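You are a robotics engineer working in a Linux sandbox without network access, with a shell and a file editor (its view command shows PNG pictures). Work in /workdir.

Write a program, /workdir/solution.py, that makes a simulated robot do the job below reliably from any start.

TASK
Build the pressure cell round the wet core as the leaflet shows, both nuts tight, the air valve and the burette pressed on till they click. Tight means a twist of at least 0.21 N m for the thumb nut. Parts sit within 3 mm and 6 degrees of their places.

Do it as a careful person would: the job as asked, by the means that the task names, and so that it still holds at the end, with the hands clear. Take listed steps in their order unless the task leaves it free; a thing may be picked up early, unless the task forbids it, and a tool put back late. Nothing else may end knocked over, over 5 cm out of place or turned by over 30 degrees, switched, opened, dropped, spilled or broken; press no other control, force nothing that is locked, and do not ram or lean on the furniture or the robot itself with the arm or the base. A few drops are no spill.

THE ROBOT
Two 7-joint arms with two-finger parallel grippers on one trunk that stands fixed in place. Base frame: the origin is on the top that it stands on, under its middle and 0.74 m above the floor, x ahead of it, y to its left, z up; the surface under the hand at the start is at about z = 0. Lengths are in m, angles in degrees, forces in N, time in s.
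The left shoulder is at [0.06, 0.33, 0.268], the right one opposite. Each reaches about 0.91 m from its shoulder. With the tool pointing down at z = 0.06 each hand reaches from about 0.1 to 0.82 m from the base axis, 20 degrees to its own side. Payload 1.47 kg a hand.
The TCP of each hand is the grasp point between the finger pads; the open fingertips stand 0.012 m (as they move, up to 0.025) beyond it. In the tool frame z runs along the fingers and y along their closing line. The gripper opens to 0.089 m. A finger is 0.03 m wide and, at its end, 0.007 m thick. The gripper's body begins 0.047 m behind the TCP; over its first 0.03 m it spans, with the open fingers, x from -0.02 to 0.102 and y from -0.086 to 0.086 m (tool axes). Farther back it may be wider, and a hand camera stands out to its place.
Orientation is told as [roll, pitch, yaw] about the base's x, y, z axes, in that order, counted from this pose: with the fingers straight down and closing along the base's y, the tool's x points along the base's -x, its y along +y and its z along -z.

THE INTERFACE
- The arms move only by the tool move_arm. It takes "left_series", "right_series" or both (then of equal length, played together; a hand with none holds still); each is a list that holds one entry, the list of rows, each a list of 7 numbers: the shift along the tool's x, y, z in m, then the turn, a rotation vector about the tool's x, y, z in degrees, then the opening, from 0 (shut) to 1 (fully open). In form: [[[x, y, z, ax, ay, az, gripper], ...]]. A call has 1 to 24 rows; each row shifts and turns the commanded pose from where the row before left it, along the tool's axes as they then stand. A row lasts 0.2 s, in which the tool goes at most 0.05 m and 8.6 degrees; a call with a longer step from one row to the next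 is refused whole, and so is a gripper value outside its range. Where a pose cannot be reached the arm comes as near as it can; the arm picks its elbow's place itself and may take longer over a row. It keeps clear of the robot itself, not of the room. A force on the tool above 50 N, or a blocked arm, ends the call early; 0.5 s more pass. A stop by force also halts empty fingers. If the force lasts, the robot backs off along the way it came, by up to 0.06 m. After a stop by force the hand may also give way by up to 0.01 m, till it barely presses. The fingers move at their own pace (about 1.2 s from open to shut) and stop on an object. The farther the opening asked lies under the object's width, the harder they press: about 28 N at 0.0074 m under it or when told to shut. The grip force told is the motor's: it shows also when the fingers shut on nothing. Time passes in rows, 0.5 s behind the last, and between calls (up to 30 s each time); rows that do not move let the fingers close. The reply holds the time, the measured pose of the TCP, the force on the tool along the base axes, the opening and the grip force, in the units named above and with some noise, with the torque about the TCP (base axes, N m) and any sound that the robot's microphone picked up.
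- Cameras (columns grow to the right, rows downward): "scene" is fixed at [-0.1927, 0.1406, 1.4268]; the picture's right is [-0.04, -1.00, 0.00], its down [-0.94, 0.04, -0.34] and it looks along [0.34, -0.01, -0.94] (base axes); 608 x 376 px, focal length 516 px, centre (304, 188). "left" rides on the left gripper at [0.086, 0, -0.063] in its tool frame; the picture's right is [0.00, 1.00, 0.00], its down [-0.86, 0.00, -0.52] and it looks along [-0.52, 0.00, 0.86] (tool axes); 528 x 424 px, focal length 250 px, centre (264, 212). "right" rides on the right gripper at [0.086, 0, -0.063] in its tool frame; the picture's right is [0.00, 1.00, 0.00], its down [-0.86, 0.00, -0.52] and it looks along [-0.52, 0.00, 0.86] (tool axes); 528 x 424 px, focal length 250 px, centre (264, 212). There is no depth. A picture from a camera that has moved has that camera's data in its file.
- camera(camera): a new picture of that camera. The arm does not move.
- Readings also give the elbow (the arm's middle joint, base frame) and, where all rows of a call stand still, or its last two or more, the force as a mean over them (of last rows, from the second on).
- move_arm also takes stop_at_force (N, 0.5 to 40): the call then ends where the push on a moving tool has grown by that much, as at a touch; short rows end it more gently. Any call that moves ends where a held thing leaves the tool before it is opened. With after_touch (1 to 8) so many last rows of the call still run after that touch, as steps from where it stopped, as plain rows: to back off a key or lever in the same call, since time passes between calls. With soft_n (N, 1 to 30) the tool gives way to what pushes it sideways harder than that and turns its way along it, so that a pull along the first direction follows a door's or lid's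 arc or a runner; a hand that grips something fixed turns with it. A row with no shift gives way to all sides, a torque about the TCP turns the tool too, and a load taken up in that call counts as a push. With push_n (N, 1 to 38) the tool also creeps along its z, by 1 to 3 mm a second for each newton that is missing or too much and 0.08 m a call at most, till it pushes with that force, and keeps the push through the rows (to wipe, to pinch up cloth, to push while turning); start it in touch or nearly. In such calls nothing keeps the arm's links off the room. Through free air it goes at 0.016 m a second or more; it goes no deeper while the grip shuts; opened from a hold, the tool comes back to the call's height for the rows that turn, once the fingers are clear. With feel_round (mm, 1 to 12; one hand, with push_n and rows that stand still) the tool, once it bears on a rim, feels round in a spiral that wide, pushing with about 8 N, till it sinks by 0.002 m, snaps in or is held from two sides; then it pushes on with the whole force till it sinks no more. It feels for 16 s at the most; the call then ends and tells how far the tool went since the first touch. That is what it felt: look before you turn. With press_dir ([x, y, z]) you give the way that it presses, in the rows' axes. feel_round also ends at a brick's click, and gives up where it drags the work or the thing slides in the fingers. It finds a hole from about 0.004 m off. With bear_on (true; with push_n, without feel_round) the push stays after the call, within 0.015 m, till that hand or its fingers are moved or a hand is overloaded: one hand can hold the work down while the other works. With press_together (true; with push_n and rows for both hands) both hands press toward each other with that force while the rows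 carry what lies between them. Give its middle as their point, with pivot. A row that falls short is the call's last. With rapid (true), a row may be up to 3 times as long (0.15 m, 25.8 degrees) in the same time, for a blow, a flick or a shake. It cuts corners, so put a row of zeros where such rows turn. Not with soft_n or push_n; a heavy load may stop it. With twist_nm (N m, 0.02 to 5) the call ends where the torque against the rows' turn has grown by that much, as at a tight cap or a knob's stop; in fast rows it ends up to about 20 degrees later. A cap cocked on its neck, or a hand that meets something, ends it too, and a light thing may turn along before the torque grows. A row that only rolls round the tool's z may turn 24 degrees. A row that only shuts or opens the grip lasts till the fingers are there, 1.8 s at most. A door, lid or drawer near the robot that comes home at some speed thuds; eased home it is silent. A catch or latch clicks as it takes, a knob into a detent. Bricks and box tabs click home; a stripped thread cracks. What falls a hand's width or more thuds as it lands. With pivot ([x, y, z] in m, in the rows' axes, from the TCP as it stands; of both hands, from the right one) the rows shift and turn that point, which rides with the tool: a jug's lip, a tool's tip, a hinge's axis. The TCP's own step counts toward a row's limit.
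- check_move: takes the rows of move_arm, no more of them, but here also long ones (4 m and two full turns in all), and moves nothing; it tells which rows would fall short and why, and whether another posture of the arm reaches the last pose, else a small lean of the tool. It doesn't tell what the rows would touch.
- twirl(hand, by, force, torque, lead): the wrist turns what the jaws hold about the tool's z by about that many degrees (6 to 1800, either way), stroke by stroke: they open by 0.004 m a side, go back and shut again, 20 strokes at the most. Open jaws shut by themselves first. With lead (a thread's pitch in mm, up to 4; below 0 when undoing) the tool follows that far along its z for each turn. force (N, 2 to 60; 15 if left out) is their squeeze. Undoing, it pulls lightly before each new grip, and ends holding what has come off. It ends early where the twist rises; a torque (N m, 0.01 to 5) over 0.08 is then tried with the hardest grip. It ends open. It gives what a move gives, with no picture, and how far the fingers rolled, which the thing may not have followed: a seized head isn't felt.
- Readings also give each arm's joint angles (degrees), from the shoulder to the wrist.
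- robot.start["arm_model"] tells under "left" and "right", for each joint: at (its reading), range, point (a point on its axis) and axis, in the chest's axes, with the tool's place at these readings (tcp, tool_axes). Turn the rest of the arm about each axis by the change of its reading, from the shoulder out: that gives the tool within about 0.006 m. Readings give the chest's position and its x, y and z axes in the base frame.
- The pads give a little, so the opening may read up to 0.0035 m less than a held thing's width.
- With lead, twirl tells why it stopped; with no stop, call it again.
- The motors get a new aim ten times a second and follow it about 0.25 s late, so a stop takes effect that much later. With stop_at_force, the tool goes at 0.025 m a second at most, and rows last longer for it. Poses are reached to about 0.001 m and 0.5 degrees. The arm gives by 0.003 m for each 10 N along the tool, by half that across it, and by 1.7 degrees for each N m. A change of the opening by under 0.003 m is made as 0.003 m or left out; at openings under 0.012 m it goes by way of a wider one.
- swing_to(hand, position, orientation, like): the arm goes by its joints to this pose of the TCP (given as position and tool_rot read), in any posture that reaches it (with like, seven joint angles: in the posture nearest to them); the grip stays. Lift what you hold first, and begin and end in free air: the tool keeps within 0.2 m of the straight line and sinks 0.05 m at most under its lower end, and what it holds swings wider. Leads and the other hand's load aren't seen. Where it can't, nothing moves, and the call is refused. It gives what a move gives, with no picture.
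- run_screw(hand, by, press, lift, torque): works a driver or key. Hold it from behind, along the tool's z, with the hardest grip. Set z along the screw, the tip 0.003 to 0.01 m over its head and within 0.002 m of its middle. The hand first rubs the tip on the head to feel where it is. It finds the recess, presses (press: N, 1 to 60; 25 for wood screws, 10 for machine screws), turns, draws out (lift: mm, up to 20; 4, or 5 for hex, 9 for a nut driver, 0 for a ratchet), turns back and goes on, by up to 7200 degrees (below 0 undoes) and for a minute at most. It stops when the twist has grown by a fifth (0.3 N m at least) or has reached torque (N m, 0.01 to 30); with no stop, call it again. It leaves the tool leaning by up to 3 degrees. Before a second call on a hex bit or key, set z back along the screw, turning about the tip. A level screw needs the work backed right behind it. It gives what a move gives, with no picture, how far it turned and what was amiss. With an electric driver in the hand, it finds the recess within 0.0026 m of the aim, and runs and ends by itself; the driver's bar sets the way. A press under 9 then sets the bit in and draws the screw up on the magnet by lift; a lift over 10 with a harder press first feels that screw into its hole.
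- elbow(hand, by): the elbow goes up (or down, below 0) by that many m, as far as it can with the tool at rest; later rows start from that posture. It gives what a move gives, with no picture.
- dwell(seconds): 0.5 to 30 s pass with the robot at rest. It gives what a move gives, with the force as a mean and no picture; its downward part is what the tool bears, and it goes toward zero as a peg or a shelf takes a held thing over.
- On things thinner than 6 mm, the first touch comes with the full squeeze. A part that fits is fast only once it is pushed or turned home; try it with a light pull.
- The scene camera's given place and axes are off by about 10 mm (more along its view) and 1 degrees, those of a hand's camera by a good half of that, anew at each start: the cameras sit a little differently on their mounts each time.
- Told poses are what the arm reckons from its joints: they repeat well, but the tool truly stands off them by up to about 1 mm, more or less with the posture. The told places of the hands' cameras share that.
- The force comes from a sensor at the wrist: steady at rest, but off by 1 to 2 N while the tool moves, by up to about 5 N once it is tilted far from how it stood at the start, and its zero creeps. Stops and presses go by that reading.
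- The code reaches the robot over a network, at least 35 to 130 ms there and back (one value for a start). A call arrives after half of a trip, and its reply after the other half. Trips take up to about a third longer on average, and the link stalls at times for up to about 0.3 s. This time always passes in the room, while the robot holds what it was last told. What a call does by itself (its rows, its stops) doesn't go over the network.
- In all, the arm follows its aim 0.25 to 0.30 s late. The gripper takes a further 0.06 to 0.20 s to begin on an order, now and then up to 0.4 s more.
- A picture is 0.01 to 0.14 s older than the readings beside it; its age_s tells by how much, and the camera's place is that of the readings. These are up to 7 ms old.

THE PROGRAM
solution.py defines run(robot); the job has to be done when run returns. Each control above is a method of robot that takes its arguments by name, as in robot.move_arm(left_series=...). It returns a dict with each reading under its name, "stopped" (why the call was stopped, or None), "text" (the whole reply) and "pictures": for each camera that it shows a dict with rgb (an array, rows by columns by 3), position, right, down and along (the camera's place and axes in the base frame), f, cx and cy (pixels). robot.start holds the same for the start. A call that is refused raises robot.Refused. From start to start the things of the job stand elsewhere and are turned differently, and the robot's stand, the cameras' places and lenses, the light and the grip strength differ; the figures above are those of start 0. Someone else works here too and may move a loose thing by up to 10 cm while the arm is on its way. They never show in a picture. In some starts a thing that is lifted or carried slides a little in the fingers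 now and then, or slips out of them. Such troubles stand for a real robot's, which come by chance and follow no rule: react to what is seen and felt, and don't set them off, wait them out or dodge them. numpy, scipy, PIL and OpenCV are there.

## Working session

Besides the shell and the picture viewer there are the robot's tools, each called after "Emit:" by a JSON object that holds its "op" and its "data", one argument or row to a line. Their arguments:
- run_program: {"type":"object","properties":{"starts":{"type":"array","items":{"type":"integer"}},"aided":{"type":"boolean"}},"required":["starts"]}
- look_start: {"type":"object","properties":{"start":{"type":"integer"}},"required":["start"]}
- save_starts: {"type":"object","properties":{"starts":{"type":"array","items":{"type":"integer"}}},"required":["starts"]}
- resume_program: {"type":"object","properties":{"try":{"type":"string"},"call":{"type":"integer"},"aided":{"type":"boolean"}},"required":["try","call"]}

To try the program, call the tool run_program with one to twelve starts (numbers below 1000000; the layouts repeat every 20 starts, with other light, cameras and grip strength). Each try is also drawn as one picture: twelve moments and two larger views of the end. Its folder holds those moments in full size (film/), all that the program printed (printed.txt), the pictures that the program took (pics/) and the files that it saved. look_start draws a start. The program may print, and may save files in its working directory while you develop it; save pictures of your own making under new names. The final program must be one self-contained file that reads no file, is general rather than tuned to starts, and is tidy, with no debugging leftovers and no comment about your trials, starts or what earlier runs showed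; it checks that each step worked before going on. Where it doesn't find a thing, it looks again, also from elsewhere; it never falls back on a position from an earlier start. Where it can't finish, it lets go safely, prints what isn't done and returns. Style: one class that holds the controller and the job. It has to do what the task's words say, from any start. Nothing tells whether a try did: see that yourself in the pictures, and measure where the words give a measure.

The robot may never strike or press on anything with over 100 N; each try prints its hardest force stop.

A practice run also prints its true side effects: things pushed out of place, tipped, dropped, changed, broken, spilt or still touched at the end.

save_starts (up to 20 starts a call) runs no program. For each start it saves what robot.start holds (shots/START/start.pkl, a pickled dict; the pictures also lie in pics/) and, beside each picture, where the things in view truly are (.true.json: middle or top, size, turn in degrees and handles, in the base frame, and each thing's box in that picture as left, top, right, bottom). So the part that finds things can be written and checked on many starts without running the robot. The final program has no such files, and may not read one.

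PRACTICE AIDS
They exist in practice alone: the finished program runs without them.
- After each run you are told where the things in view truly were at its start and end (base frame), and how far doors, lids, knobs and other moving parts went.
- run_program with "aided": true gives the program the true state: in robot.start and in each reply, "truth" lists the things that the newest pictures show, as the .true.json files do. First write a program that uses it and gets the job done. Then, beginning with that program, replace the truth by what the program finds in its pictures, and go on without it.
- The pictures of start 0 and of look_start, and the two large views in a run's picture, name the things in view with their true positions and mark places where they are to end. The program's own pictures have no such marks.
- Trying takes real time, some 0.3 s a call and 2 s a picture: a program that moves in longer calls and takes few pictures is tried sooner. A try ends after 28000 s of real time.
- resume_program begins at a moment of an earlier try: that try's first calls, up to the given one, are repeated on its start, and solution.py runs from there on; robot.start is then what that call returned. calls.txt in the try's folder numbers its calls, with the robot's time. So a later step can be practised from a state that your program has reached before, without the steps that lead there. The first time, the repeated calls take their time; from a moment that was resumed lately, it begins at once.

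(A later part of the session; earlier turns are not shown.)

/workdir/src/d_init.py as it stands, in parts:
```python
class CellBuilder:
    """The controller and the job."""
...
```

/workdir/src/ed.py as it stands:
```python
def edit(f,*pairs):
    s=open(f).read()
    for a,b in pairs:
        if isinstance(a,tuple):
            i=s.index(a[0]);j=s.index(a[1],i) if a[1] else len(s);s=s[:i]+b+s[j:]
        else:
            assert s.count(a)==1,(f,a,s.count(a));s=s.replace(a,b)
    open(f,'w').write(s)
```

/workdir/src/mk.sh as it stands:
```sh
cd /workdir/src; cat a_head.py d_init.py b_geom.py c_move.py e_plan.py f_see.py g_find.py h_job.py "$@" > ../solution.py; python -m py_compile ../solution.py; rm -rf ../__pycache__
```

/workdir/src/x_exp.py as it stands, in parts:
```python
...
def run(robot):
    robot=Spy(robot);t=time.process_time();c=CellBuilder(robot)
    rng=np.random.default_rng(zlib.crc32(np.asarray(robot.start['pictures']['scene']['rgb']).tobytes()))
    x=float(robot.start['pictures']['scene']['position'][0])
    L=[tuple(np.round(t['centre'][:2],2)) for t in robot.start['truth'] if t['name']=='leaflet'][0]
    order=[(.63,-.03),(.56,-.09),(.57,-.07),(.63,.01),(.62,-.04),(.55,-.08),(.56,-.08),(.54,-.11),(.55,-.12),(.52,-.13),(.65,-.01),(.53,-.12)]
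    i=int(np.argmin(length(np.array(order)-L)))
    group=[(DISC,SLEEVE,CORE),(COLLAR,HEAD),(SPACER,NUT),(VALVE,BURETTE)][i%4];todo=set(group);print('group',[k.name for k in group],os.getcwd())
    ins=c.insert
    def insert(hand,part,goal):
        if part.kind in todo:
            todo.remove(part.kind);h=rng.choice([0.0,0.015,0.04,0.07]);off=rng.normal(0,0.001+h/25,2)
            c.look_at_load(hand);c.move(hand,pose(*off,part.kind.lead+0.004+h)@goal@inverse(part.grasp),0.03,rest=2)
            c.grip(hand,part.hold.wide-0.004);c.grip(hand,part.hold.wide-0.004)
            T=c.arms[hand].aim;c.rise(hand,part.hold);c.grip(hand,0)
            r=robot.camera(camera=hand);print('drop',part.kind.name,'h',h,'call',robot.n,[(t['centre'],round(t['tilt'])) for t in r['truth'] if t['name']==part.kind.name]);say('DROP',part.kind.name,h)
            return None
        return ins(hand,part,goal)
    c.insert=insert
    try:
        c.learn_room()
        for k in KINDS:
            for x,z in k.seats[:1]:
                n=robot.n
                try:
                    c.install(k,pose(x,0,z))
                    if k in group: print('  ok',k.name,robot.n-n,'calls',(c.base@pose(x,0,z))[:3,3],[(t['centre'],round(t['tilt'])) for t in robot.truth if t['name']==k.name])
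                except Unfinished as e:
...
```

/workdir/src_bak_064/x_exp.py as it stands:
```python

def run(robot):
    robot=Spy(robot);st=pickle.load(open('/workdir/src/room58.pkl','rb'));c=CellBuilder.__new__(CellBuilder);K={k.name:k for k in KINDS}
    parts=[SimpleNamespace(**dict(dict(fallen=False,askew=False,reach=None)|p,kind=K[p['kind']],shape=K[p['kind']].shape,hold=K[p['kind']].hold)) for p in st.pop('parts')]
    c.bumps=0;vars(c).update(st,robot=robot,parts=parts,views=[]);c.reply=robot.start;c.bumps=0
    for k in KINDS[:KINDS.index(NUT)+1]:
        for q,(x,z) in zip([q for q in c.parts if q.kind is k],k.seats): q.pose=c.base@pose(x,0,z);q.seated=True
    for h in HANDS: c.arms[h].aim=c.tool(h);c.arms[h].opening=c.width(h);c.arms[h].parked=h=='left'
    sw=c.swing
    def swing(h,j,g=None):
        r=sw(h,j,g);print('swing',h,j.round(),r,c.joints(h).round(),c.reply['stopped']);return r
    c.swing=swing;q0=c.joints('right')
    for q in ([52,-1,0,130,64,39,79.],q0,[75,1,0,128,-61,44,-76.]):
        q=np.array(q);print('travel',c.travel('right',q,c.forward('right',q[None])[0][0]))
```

Emit:
{"op": "run_program", "data": {
  "starts": [1001,1002,1003,1004,1005,1006,1007,1008,1009,1010,1011,1012],
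  "aided": true
}}

```text
start 1001: the program ran to its end; ended at 68 s after 40 calls; force stops 0; side effects: none; picture: runs/065_start1001/film.png
truly, at the start (base frame, m): porous disc middle [0.638, 0.321, 0.006], turned 166.0 degrees; seal sleeve middle [0.442, 0.382, 0.008], turned -126.0 degrees; wet core middle [0.57, 0.414, 0.025], turned -99.0 degrees; seal collar middle [0.571, 0.229, 0.007], turned 140.0 degrees; cell head middle [0.342, 0.268, 0.018], turned 167.0 degrees; spacer middle [0.158, -0.012, 0.005], turned -25.0 degrees; spacer middle [0.193, 0.108, 0.005], turned -26.0 degrees; air valve middle [0.418, 0.074, 0.011], turned 4.0 degrees; burette middle [0.222, 0.062, 0.064], turned 100.0 degrees; thumb nut middle [0.371, 0.034, 0.008], turned 84.0 degrees; thumb nut middle [0.132, 0.149, 0.008], turned -1.0 degrees; leaflet middle [0.626, -0.027, 0.133], turned -131.0 degrees
truly, at the end (base frame, m): porous disc middle [0.638, 0.321, 0.006], turned 166.0 degrees; seal sleeve middle [0.442, 0.382, 0.008], turned -126.0 degrees; wet core middle [0.57, 0.414, 0.025], turned -99.0 degrees; seal collar middle [0.571, 0.229, 0.007], turned 140.0 degrees; cell head middle [0.342, 0.268, 0.018], turned 167.0 degrees; spacer middle [0.158, -0.012, 0.005], turned -25.0 degrees; spacer middle [0.193, 0.108, 0.005], turned -26.0 degrees; air valve middle [0.418, 0.074, 0.011], turned 4.0 degrees; burette middle [0.222, 0.062, 0.064], turned 100.0 degrees; thumb nut middle [0.371, 0.034, 0.008], turned 84.0 degrees; thumb nut middle [0.132, 0.149, 0.008], turned -1.0 degrees; leaflet middle [0.626, -0.027, 0.133], turned -131.0 degrees
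group ['porous disc', 'seal sleeve', 'wet core'] /workdir/runs/065_start1001
stop AttributeError("Can't get local object 'run.<locals>.insert'")
END cpu=8 wall=90

start 1002: the program ran to its end; ended at 63 s after 39 calls; force stops 0; side effects: none; picture: runs/065_start1002/film.png
truly, at the start (base frame, m): porous disc middle [0.301, 0.246, 0.006], turned 24.0 degrees; seal sleeve middle [0.597, 0.45, 0.008], turned 9.0 degrees; wet core middle [0.471, 0.091, 0.025], turned -107.0 degrees; seal collar middle [0.758, 0.221, 0.007], turned -161.0 degrees; cell head middle [0.403, 0.43, 0.018], turned -47.0 degrees; spacer middle [0.345, 0.013, 0.005], turned -178.0 degrees; air valve middle [0.578, 0.203, 0.011], turned 104.0 degrees; burette middle [0.186, -0.015, 0.064], turned 168.0 degrees; thumb nut middle [0.395, 0.323, 0.008], turned 140.0 degrees; thumb nut middle [0.262, 0.095, 0.008], turned 126.0 degrees; leaflet middle [0.557, -0.091, 0.133], turned -139.0 degrees
truly, at the end (base frame, m): porous disc middle [0.301, 0.246, 0.006], turned 24.0 degrees; seal sleeve middle [0.597, 0.45, 0.008], turned 9.0 degrees; wet core middle [0.471, 0.091, 0.025], turned -107.0 degrees; seal collar middle [0.758, 0.221, 0.007], turned -161.0 degrees; cell head middle [0.403, 0.43, 0.018], turned -47.0 degrees; spacer middle [0.345, 0.013, 0.005], turned -178.0 degrees; spacer middle [0.117, 0.187, 0.005], turned 153.0 degrees; air valve middle [0.578, 0.203, 0.011], turned 104.0 degrees; burette middle [0.186, -0.015, 0.064], turned 168.0 degrees; thumb nut middle [0.395, 0.323, 0.008], turned 140.0 degrees; thumb nut middle [0.262, 0.095, 0.008], turned 126.0 degrees; leaflet middle [0.557, -0.091, 0.133], turned -139.0 degrees
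group ['seal collar', 'cell head'] /workdir/runs/065_start1002
stop AttributeError("Can't get local object 'run.<locals>.insert'")
END cpu=8 wall=106

start 1003: the program ran to its end; ended at 66 s after 39 calls; force stops 0; side effects: none; picture: runs/065_start1003/film.png
truly, at the start (base frame, m): porous disc middle [0.521, 0.175, 0.006], turned -171.0 degrees; seal sleeve middle [0.64, 0.466, 0.008], turned -92.0 degrees; wet core middle [0.666, 0.29, 0.025], turned -166.0 degrees; seal collar middle [0.369, 0.422, 0.007], turned -128.0 degrees; cell head middle [0.257, 0.238, 0.018], turned -136.0 degrees; spacer middle [0.468, 0.101, 0.005], turned -148.0 degrees; spacer middle [0.262, -0.127, 0.005], turned -174.0 degrees; air valve middle [0.297, -0.069, 0.011], turned -25.0 degrees; burette middle [0.26, 0.052, 0.064], turned 150.0 degrees; thumb nut middle [0.129, 0.023, 0.008], turned -175.0 degrees; thumb nut middle [0.372, 0.01, 0.008], turned 176.0 degrees; leaflet middle [0.574, -0.074, 0.133], turned -139.0 degrees
truly, at the end (base frame, m): porous disc middle [0.521, 0.175, 0.006], turned -171.0 degrees; seal sleeve middle [0.64, 0.466, 0.008], turned -92.0 degrees; wet core middle [0.666, 0.29, 0.025], turned -166.0 degrees; seal collar middle [0.369, 0.422, 0.007], turned -128.0 degrees; cell head middle [0.257, 0.238, 0.018], turned -136.0 degrees; spacer middle [0.468, 0.101, 0.005], turned -148.0 degrees; spacer middle [0.262, -0.127, 0.005], turned -174.0 degrees; air valve middle [0.297, -0.069, 0.011], turned -25.0 degrees; burette middle [0.26, 0.052, 0.064], turned 150.0 degrees; thumb nut middle [0.129, 0.023, 0.008], turned -175.0 degrees; thumb nut middle [0.372, 0.01, 0.008], turned 176.0 degrees; leaflet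 middle [0.574, -0.074, 0.133], turned -139.0 degrees
group ['spacer', 'thumb nut'] /workdir/runs/065_start1003
stop AttributeError("Can't get local object 'run.<locals>.insert'")
END cpu=8 wall=86

start 1004: the program ran to its end; ended at 72 s after 41 calls; force stops 0; side effects: none; picture: runs/065_start1004/film.png
truly, at the start (base frame, m): porous disc middle [0.516, 0.135, 0.006], turned 149.0 degrees; seal sleeve middle [0.693, 0.478, 0.008], turned -83.0 degrees; wet core middle [0.359, 0.475, 0.025], turned 47.0 degrees; seal collar middle [0.635, 0.281, 0.007], turned -16.0 degrees; cell head middle [0.491, 0.338, 0.018], turned 34.0 degrees; spacer middle [0.115, -0.021, 0.005], turned 53.0 degrees; spacer middle [0.215, -0.222, 0.005], turned 38.0 degrees; air valve middle [0.44, 0.049, 0.011], turned 108.0 degrees; burette middle [0.294, -0.023, 0.064], turned 109.0 degrees; thumb nut middle [0.384, -0.011, 0.008], turned -81.0 degrees; thumb nut middle [0.313, 0.188, 0.008], turned 31.0 degrees; leaflet middle [0.634, 0.01, 0.133], turned -134.0 degrees
truly, at the end (base frame, m): porous disc middle [0.516, 0.135, 0.006], turned 149.0 degrees; seal sleeve middle [0.693, 0.478, 0.008], turned -83.0 degrees; wet core middle [0.359, 0.475, 0.025], turned 47.0 degrees; seal collar middle [0.635, 0.281, 0.007], turned -16.0 degrees; cell head middle [0.491, 0.338, 0.018], turned 34.0 degrees; spacer middle [0.115, -0.021, 0.005], turned 53.0 degrees; spacer middle [0.215, -0.222, 0.005], turned 38.0 degrees; air valve middle [0.44, 0.049, 0.011], turned 108.0 degrees; burette middle [0.294, -0.023, 0.064], turned 109.0 degrees; thumb nut middle [0.384, -0.011, 0.008], turned -81.0 degrees; thumb nut middle [0.313, 0.188, 0.008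], turned 31.0 degrees; leaflet middle [0.634, 0.01, 0.133], turned -134.0 degrees
group ['air valve', 'burette'] /workdir/runs/065_start1004
stop AttributeError("Can't get local object 'run.<locals>.insert'")
END cpu=9 wall=112

start 1005: the program ran to its end; ended at 68 s after 39 calls; force stops 0; side effects: none; picture: runs/065_start1005/film.png
truly, at the start (base frame, m): porous disc middle [0.371, -0.009, 0.006], turned 172.0 degrees; seal sleeve middle [0.452, 0.37, 0.008], turned -153.0 degrees; wet core middle [0.491, 0.144, 0.025], turned -4.0 degrees; seal collar middle [0.555, 0.258, 0.007], turned 9.0 degrees; cell head middle [0.348, 0.304, 0.018], turned 148.0 degrees; spacer middle [0.158, -0.205, 0.005], turned -20.0 degrees; spacer middle [0.142, 0.062, 0.005], turned -15.0 degrees; air valve middle [0.116, 0.212, 0.011], turned -23.0 degrees; burette middle [0.127, -0.045, 0.064], turned 154.0 degrees; thumb nut middle [0.07, -0.108, 0.008], turned -174.0 degrees; thumb nut middle [0.053, -0.181, 0.008], turned 138.0 degrees; leaflet middle [0.625, -0.035, 0.133], turned -133.0 degrees
truly, at the end (base frame, m): porous disc middle [0.371, -0.009, 0.006], turned 172.0 degrees; seal sleeve middle [0.452, 0.37, 0.008], turned -153.0 degrees; wet core middle [0.491, 0.144, 0.025], turned -4.0 degrees; seal collar middle [0.555, 0.258, 0.007], turned 9.0 degrees; cell head middle [0.348, 0.304, 0.018], turned 148.0 degrees; spacer middle [0.158, -0.205, 0.005], turned -20.0 degrees; spacer middle [0.142, 0.062, 0.005], turned -15.0 degrees; air valve middle [0.116, 0.212, 0.011], turned -23.0 degrees; burette middle [0.127, -0.045, 0.064], turned 154.0 degrees; thumb nut middle [0.07, -0.108, 0.008], turned -174.0 degrees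; thumb nut middle [0.053, -0.181, 0.008], turned 138.0 degrees; leaflet middle [0.625, -0.035, 0.133], turned -133.0 degrees
group ['porous disc', 'seal sleeve', 'wet core'] /workdir/runs/065_start1005
stop AttributeError("Can't get local object 'run.<locals>.insert'")
END cpu=8 wall=101

start 1006: the program ran to its end; ended at 60 s after 38 calls; force stops 0; side effects: none; picture: runs/065_start1006/film.png
truly, at the start (base frame, m): porous disc middle [0.53, 0.419, 0.006], turned -7.0 degrees; seal sleeve middle [0.499, 0.148, 0.008], turned 73.0 degrees; wet core middle [0.642, 0.223, 0.025], turned -131.0 degrees; seal collar middle [0.588, 0.35, 0.007], turned 43.0 degrees; cell head middle [0.263, 0.378, 0.018], turned 21.0 degrees; spacer middle [0.265, 0.25, 0.005], turned 152.0 degrees; air valve middle [0.242, -0.024, 0.011], turned 152.0 degrees; burette middle [0.299, 0.001, 0.064], turned 113.0 degrees; thumb nut middle [0.439, 0.013, 0.008], turned -23.0 degrees; thumb nut middle [0.171, -0.123, 0.008], turned 159.0 degrees; leaflet middle [0.55, -0.08, 0.133], turned -139.0 degrees
truly, at the end (base frame, m): porous disc middle [0.53, 0.419, 0.006], turned -7.0 degrees; seal sleeve middle [0.499, 0.148, 0.008], turned 73.0 degrees; wet core middle [0.642, 0.223, 0.025], turned -131.0 degrees; seal collar middle [0.588, 0.35, 0.007], turned 43.0 degrees; cell head middle [0.263, 0.378, 0.018], turned 21.0 degrees; spacer middle [0.265, 0.25, 0.005], turned 152.0 degrees; spacer middle [0.207, 0.09, 0.005], turned 6.0 degrees; air valve middle [0.242, -0.024, 0.011], turned 152.0 degrees; burette middle [0.299, 0.001, 0.064], turned 113.0 degrees; thumb nut middle [0.439, 0.013, 0.008], turned -23.0 degrees; thumb nut middle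 [0.171, -0.123, 0.008], turned 159.0 degrees; leaflet middle [0.55, -0.08, 0.133], turned -139.0 degrees
group ['seal collar', 'cell head'] /workdir/runs/065_start1006
stop AttributeError("Can't get local object 'run.<locals>.insert'")
END cpu=7 wall=92

start 1007: the program ran to its end; ended at 63 s after 39 calls; force stops 0; side effects: none; picture: runs/065_start1007/film.png
truly, at the start (base frame, m): porous disc middle [0.353, 0.245, 0.006], turned -78.0 degrees; seal sleeve middle [0.673, 0.246, 0.008], turned 13.0 degrees; wet core middle [0.58, 0.566, 0.025], turned 79.0 degrees; seal collar middle [0.523, 0.132, 0.007], turned -9.0 degrees; cell head middle [0.476, 0.362, 0.018], turned -99.0 degrees; spacer middle [0.382, -0.068, 0.005], turned 154.0 degrees; spacer middle [0.108, 0.109, 0.005], turned -25.0 degrees; air valve middle [0.349, -0.018, 0.011], turned 36.0 degrees; burette middle [0.198, -0.001, 0.064], turned 127.0 degrees; thumb nut middle [0.275, 0.155, 0.008], turned 81.0 degrees; thumb nut middle [0.269, -0.183, 0.008], turned -17.0 degrees; leaflet middle [0.564, -0.085, 0.133], turned -133.0 degrees
truly, at the end (base frame, m): porous disc middle [0.353, 0.245, 0.006], turned -78.0 degrees; seal sleeve middle [0.673, 0.246, 0.008], turned 13.0 degrees; wet core middle [0.58, 0.566, 0.025], turned 79.0 degrees; seal collar middle [0.523, 0.132, 0.007], turned -9.0 degrees; cell head middle [0.476, 0.362, 0.018], turned -99.0 degrees; spacer middle [0.382, -0.068, 0.005], turned 154.0 degrees; spacer middle [0.108, 0.109, 0.005], turned -25.0 degrees; air valve middle [0.349, -0.018, 0.011], turned 36.0 degrees; burette middle [0.198, -0.001, 0.064], turned 127.0 degrees; thumb nut middle [0.275, 0.155, 0.008],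 turned 81.0 degrees; thumb nut middle [0.269, -0.183, 0.008], turned -17.0 degrees; leaflet middle [0.564, -0.085, 0.133], turned -133.0 degrees
group ['spacer', 'thumb nut'] /workdir/runs/065_start1007
stop AttributeError("Can't get local object 'run.<locals>.insert'")
END cpu=9 wall=107

start 1008: the program ran to its end; ended at 67 s after 39 calls; force stops 0; side effects: none; picture: runs/065_start1008/film.png
truly, at the start (base frame, m): porous disc middle [0.454, 0.097, 0.006], turned -50.0 degrees; seal sleeve middle [0.42, 0.379, 0.008], turned -133.0 degrees; wet core middle [0.562, 0.283, 0.025], turned 16.0 degrees; seal collar middle [0.23, 0.338, 0.007], turned 157.0 degrees; cell head middle [0.216, 0.134, 0.018], turned -109.0 degrees; spacer middle [0.136, -0.042, 0.005], turned 29.0 degrees; spacer middle [0.117, -0.128, 0.005], turned -154.0 degrees; air valve middle [0.385, 0.191, 0.011], turned -45.0 degrees; burette middle [0.066, -0.097, 0.064], turned 127.0 degrees; thumb nut middle [0.269, -0.147, 0.008], turned -61.0 degrees; thumb nut middle [0.341, -0.069, 0.008], turned 14.0 degrees; leaflet middle [0.541, -0.107, 0.133], turned -136.0 degrees
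truly, at the end (base frame, m): porous disc middle [0.454, 0.097, 0.006], turned -50.0 degrees; seal sleeve middle [0.42, 0.379, 0.008], turned -133.0 degrees; wet core middle [0.562, 0.283, 0.025], turned 16.0 degrees; seal collar middle [0.23, 0.338, 0.007], turned 157.0 degrees; cell head middle [0.216, 0.134, 0.018], turned -109.0 degrees; spacer middle [0.136, -0.042, 0.005], turned 29.0 degrees; spacer middle [0.117, -0.128, 0.005], turned -154.0 degrees; air valve middle [0.385, 0.191, 0.011], turned -45.0 degrees; burette middle [0.066, -0.097, 0.064], turned 127.0 degrees; thumb nut middle [0.269, -0.147, 0.008], turned -61.0 degrees; thumb nut middle [0.341, -0.069, 0.008], turned 14.0 degrees; leaflet middle [0.541, -0.107, 0.133], turned -136.0 degrees
group ['air valve', 'burette'] /workdir/runs/065_start1008
stop AttributeError("Can't get local object 'run.<locals>.insert'")
END cpu=8 wall=90

start 1009: the program ran to its end; ended at 64 s after 39 calls; force stops 0; side effects: none; picture: runs/065_start1009/film.png
truly, at the start (base frame, m): porous disc middle [0.48, 0.299, 0.006], turned -88.0 degrees; seal sleeve middle [0.572, 0.377, 0.008], turned -50.0 degrees; wet core middle [0.556, 0.243, 0.025], turned -163.0 degrees; seal collar middle [0.278, 0.392, 0.007], turned 29.0 degrees; cell head middle [0.351, 0.268, 0.018], turned -138.0 degrees; spacer middle [0.371, 0.05, 0.005], turned 29.0 degrees; spacer middle [0.538, 0.071, 0.005], turned 29.0 degrees; air valve middle [0.447, 0.068, 0.011], turned -58.0 degrees; burette middle [0.188, 0.042, 0.064], turned 116.0 degrees; thumb nut middle [0.243, 0.105, 0.008], turned 112.0 degrees; thumb nut middle [0.265, 0.043, 0.008], turned -21.0 degrees; leaflet middle [0.554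, -0.123, 0.133], turned -136.0 degrees
truly, at the end (base frame, m): porous disc middle [0.48, 0.299, 0.006], turned -88.0 degrees; seal sleeve middle [0.572, 0.377, 0.008], turned -50.0 degrees; wet core middle [0.556, 0.243, 0.025], turned -163.0 degrees; seal collar middle [0.278, 0.392, 0.007], turned 29.0 degrees; cell head middle [0.351, 0.268, 0.018], turned -138.0 degrees; spacer middle [0.371, 0.05, 0.005], turned 29.0 degrees; spacer middle [0.538, 0.071, 0.005], turned 29.0 degrees; air valve middle [0.447, 0.068, 0.011], turned -58.0 degrees; burette middle [0.188, 0.042, 0.064], turned 116.0 degrees; thumb nut middle [0.243, 0.105, 0.008], turned 112.0 degrees; thumb nut middle [0.265, 0.043, 0.008], turned -21.0 degrees; leaflet middle [0.554, -0.123, 0.133], turned -136.0 degrees
group ['porous disc', 'seal sleeve', 'wet core'] /workdir/runs/065_start1009
stop AttributeError("Can't get local object 'run.<locals>.insert'")
END cpu=8 wall=88

start 1010: the program ran to its end; ended at 63 s after 39 calls; force stops 0; side effects: none; picture: runs/065_start1010/film.png
truly, at the start (base frame, m): porous disc middle [0.461, 0.341, 0.006], turned 85.0 degrees; seal sleeve middle [0.62, 0.184, 0.008], turned 127.0 degrees; wet core middle [0.793, 0.35, 0.025], turned 179.0 degrees; seal collar middle [0.714, 0.147, 0.007], turned -121.0 degrees; cell head middle [0.325, 0.231, 0.018], turned -120.0 degrees; spacer middle [0.216, 0.179, 0.005], turned -36.0 degrees; spacer middle [0.396, 0.057, 0.005], turned 74.0 degrees; air valve middle [0.476, 0.047, 0.011], turned -102.0 degrees; burette middle [0.253, 0.072, 0.064], turned 117.0 degrees; thumb nut middle [0.507, 0.099, 0.008], turned 156.0 degrees; thumb nut middle [0.262, -0.032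, 0.008], turned -2.0 degrees; leaflet middle [0.517, -0.127, 0.133], turned -134.0 degrees
truly, at the end (base frame, m): porous disc middle [0.461, 0.341, 0.006], turned 85.0 degrees; seal sleeve middle [0.62, 0.184, 0.008], turned 127.0 degrees; wet core middle [0.793, 0.35, 0.025], turned 179.0 degrees; seal collar middle [0.714, 0.147, 0.007], turned -121.0 degrees; cell head middle [0.325, 0.231, 0.018], turned -120.0 degrees; spacer middle [0.216, 0.179, 0.005], turned -36.0 degrees; spacer middle [0.396, 0.057, 0.005], turned 74.0 degrees; air valve middle [0.476, 0.047, 0.011], turned -102.0 degrees; burette middle [0.253, 0.072, 0.064], turned 117.0 degrees; thumb nut middle [0.507, 0.099, 0.008], turned 156.0 degrees; thumb nut middle [0.262, -0.032, 0.008], turned -2.0 degrees; leaflet middle [0.517, -0.127, 0.133], turned -134.0 degrees
group ['seal collar', 'cell head'] /workdir/runs/065_start1010
stop AttributeError("Can't get local object 'run.<locals>.insert'")
END cpu=8 wall=105

start 1011: the program ran to its end; ended at 63 s after 39 calls; force stops 0; side effects: none; picture: runs/065_start1011/film.png
truly, at the start (base frame, m): porous disc middle [0.514, 0.337, 0.006], turned 112.0 degrees; seal sleeve middle [0.39, 0.35, 0.008], turned 40.0 degrees; wet core middle [0.651, 0.344, 0.025], turned 43.0 degrees; seal collar middle [0.486, 0.098, 0.007], turned -70.0 degrees; cell head middle [0.36, -0.024, 0.018], turned -28.0 degrees; spacer middle [0.251, 0.236, 0.005], turned -173.0 degrees; spacer middle [0.239, -0.063, 0.005], turned -33.0 degrees; air valve middle [0.299, -0.12, 0.011], turned 145.0 degrees; burette middle [0.202, -0.014, 0.064], turned 133.0 degrees; thumb nut middle [0.269, 0.11, 0.008], turned -65.0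 degrees; thumb nut middle [0.108, 0.114, 0.008], turned 19.0 degrees; leaflet middle [0.645, -0.014, 0.133], turned -140.0 degrees
truly, at the end (base frame, m): porous disc middle [0.514, 0.337, 0.006], turned 112.0 degrees; seal sleeve middle [0.39, 0.35, 0.008], turned 40.0 degrees; wet core middle [0.651, 0.344, 0.025], turned 43.0 degrees; seal collar middle [0.486, 0.098, 0.007], turned -70.0 degrees; cell head middle [0.36, -0.024, 0.018], turned -28.0 degrees; spacer middle [0.251, 0.236, 0.005], turned -173.0 degrees; spacer middle [0.239, -0.063, 0.005], turned -33.0 degrees; air valve middle [0.299, -0.12, 0.011], turned 145.0 degrees; burette middle [0.202, -0.014, 0.064], turned 133.0 degrees; thumb nut middle [0.269, 0.11, 0.008], turned -65.0 degrees; thumb nut middle [0.108, 0.114, 0.008], turned 19.0 degrees; leaflet middle [0.645, -0.014, 0.133], turned -140.0 degrees
group ['spacer', 'thumb nut'] /workdir/runs/065_start1011
stop AttributeError("Can't get local object 'run.<locals>.insert'")
END cpu=8 wall=94

start 1012: the program ran to its end; ended at 67 s after 39 calls; force stops 0; side effects: none; picture: runs/065_start1012/film.png
truly, at the start (base frame, m): porous disc middle [0.6, 0.433, 0.006], turned 139.0 degrees; seal sleeve middle [0.67, 0.239, 0.008], turned -166.0 degrees; wet core middle [0.443, 0.056, 0.025], turned 11.0 degrees; seal collar middle [0.533, 0.137, 0.007], turned 24.0 degrees; cell head middle [0.41, 0.357, 0.018], turned -94.0 degrees; spacer middle [0.248, 0.048, 0.005], turned 32.0 degrees; spacer middle [0.303, 0.157, 0.005], turned 146.0 degrees; air valve middle [0.184, -0.116, 0.011], turned -172.0 degrees; burette middle [0.264, -0.014, 0.064], turned 170.0 degrees; thumb nut middle [0.338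, 0.196, 0.008], turned -31.0 degrees; thumb nut middle [0.313, -0.038, 0.008], turned 41.0 degrees; leaflet middle [0.531, -0.122, 0.133], turned -129.0 degrees
truly, at the end (base frame, m): porous disc middle [0.6, 0.433, 0.006], turned 139.0 degrees; seal sleeve middle [0.67, 0.239, 0.008], turned -166.0 degrees; wet core middle [0.443, 0.056, 0.025], turned 11.0 degrees; seal collar middle [0.533, 0.137, 0.007], turned 24.0 degrees; cell head middle [0.41, 0.357, 0.018], turned -94.0 degrees; spacer middle [0.248, 0.048, 0.005], turned 32.0 degrees; spacer middle [0.303, 0.157, 0.005], turned 146.0 degrees; air valve middle [0.184, -0.116, 0.011], turned -172.0 degrees; burette middle [0.264, -0.014, 0.064], turned 170.0 degrees; thumb nut middle [0.338, 0.196, 0.008], turned -31.0 degrees; thumb nut middle [0.313, -0.038, 0.008], turned 41.0 degrees; leaflet middle [0.531, -0.122, 0.133], turned -129.0 degrees
group ['air valve', 'burette'] /workdir/runs/065_start1012
stop AttributeError("Can't get local object 'run.<locals>.insert'")
END cpu=8 wall=98
```

```bash
cd /workdir; cp src/old/solution_064.py solution.py
```

```text
(no output)
```

```bash
cd /workdir/src; python - <<'E'
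from ed import edit
edit('x_exp.py',("    c.insert=insert\n","    CellBuilder.insert=lambda s,*a: insert(*a)\n"),("print('group',[k.name for k in group],os.getcwd())","print('group',i%4)"))
E
sh mk.sh x_dev.py x_exp.py
```

```text
(no output)
```

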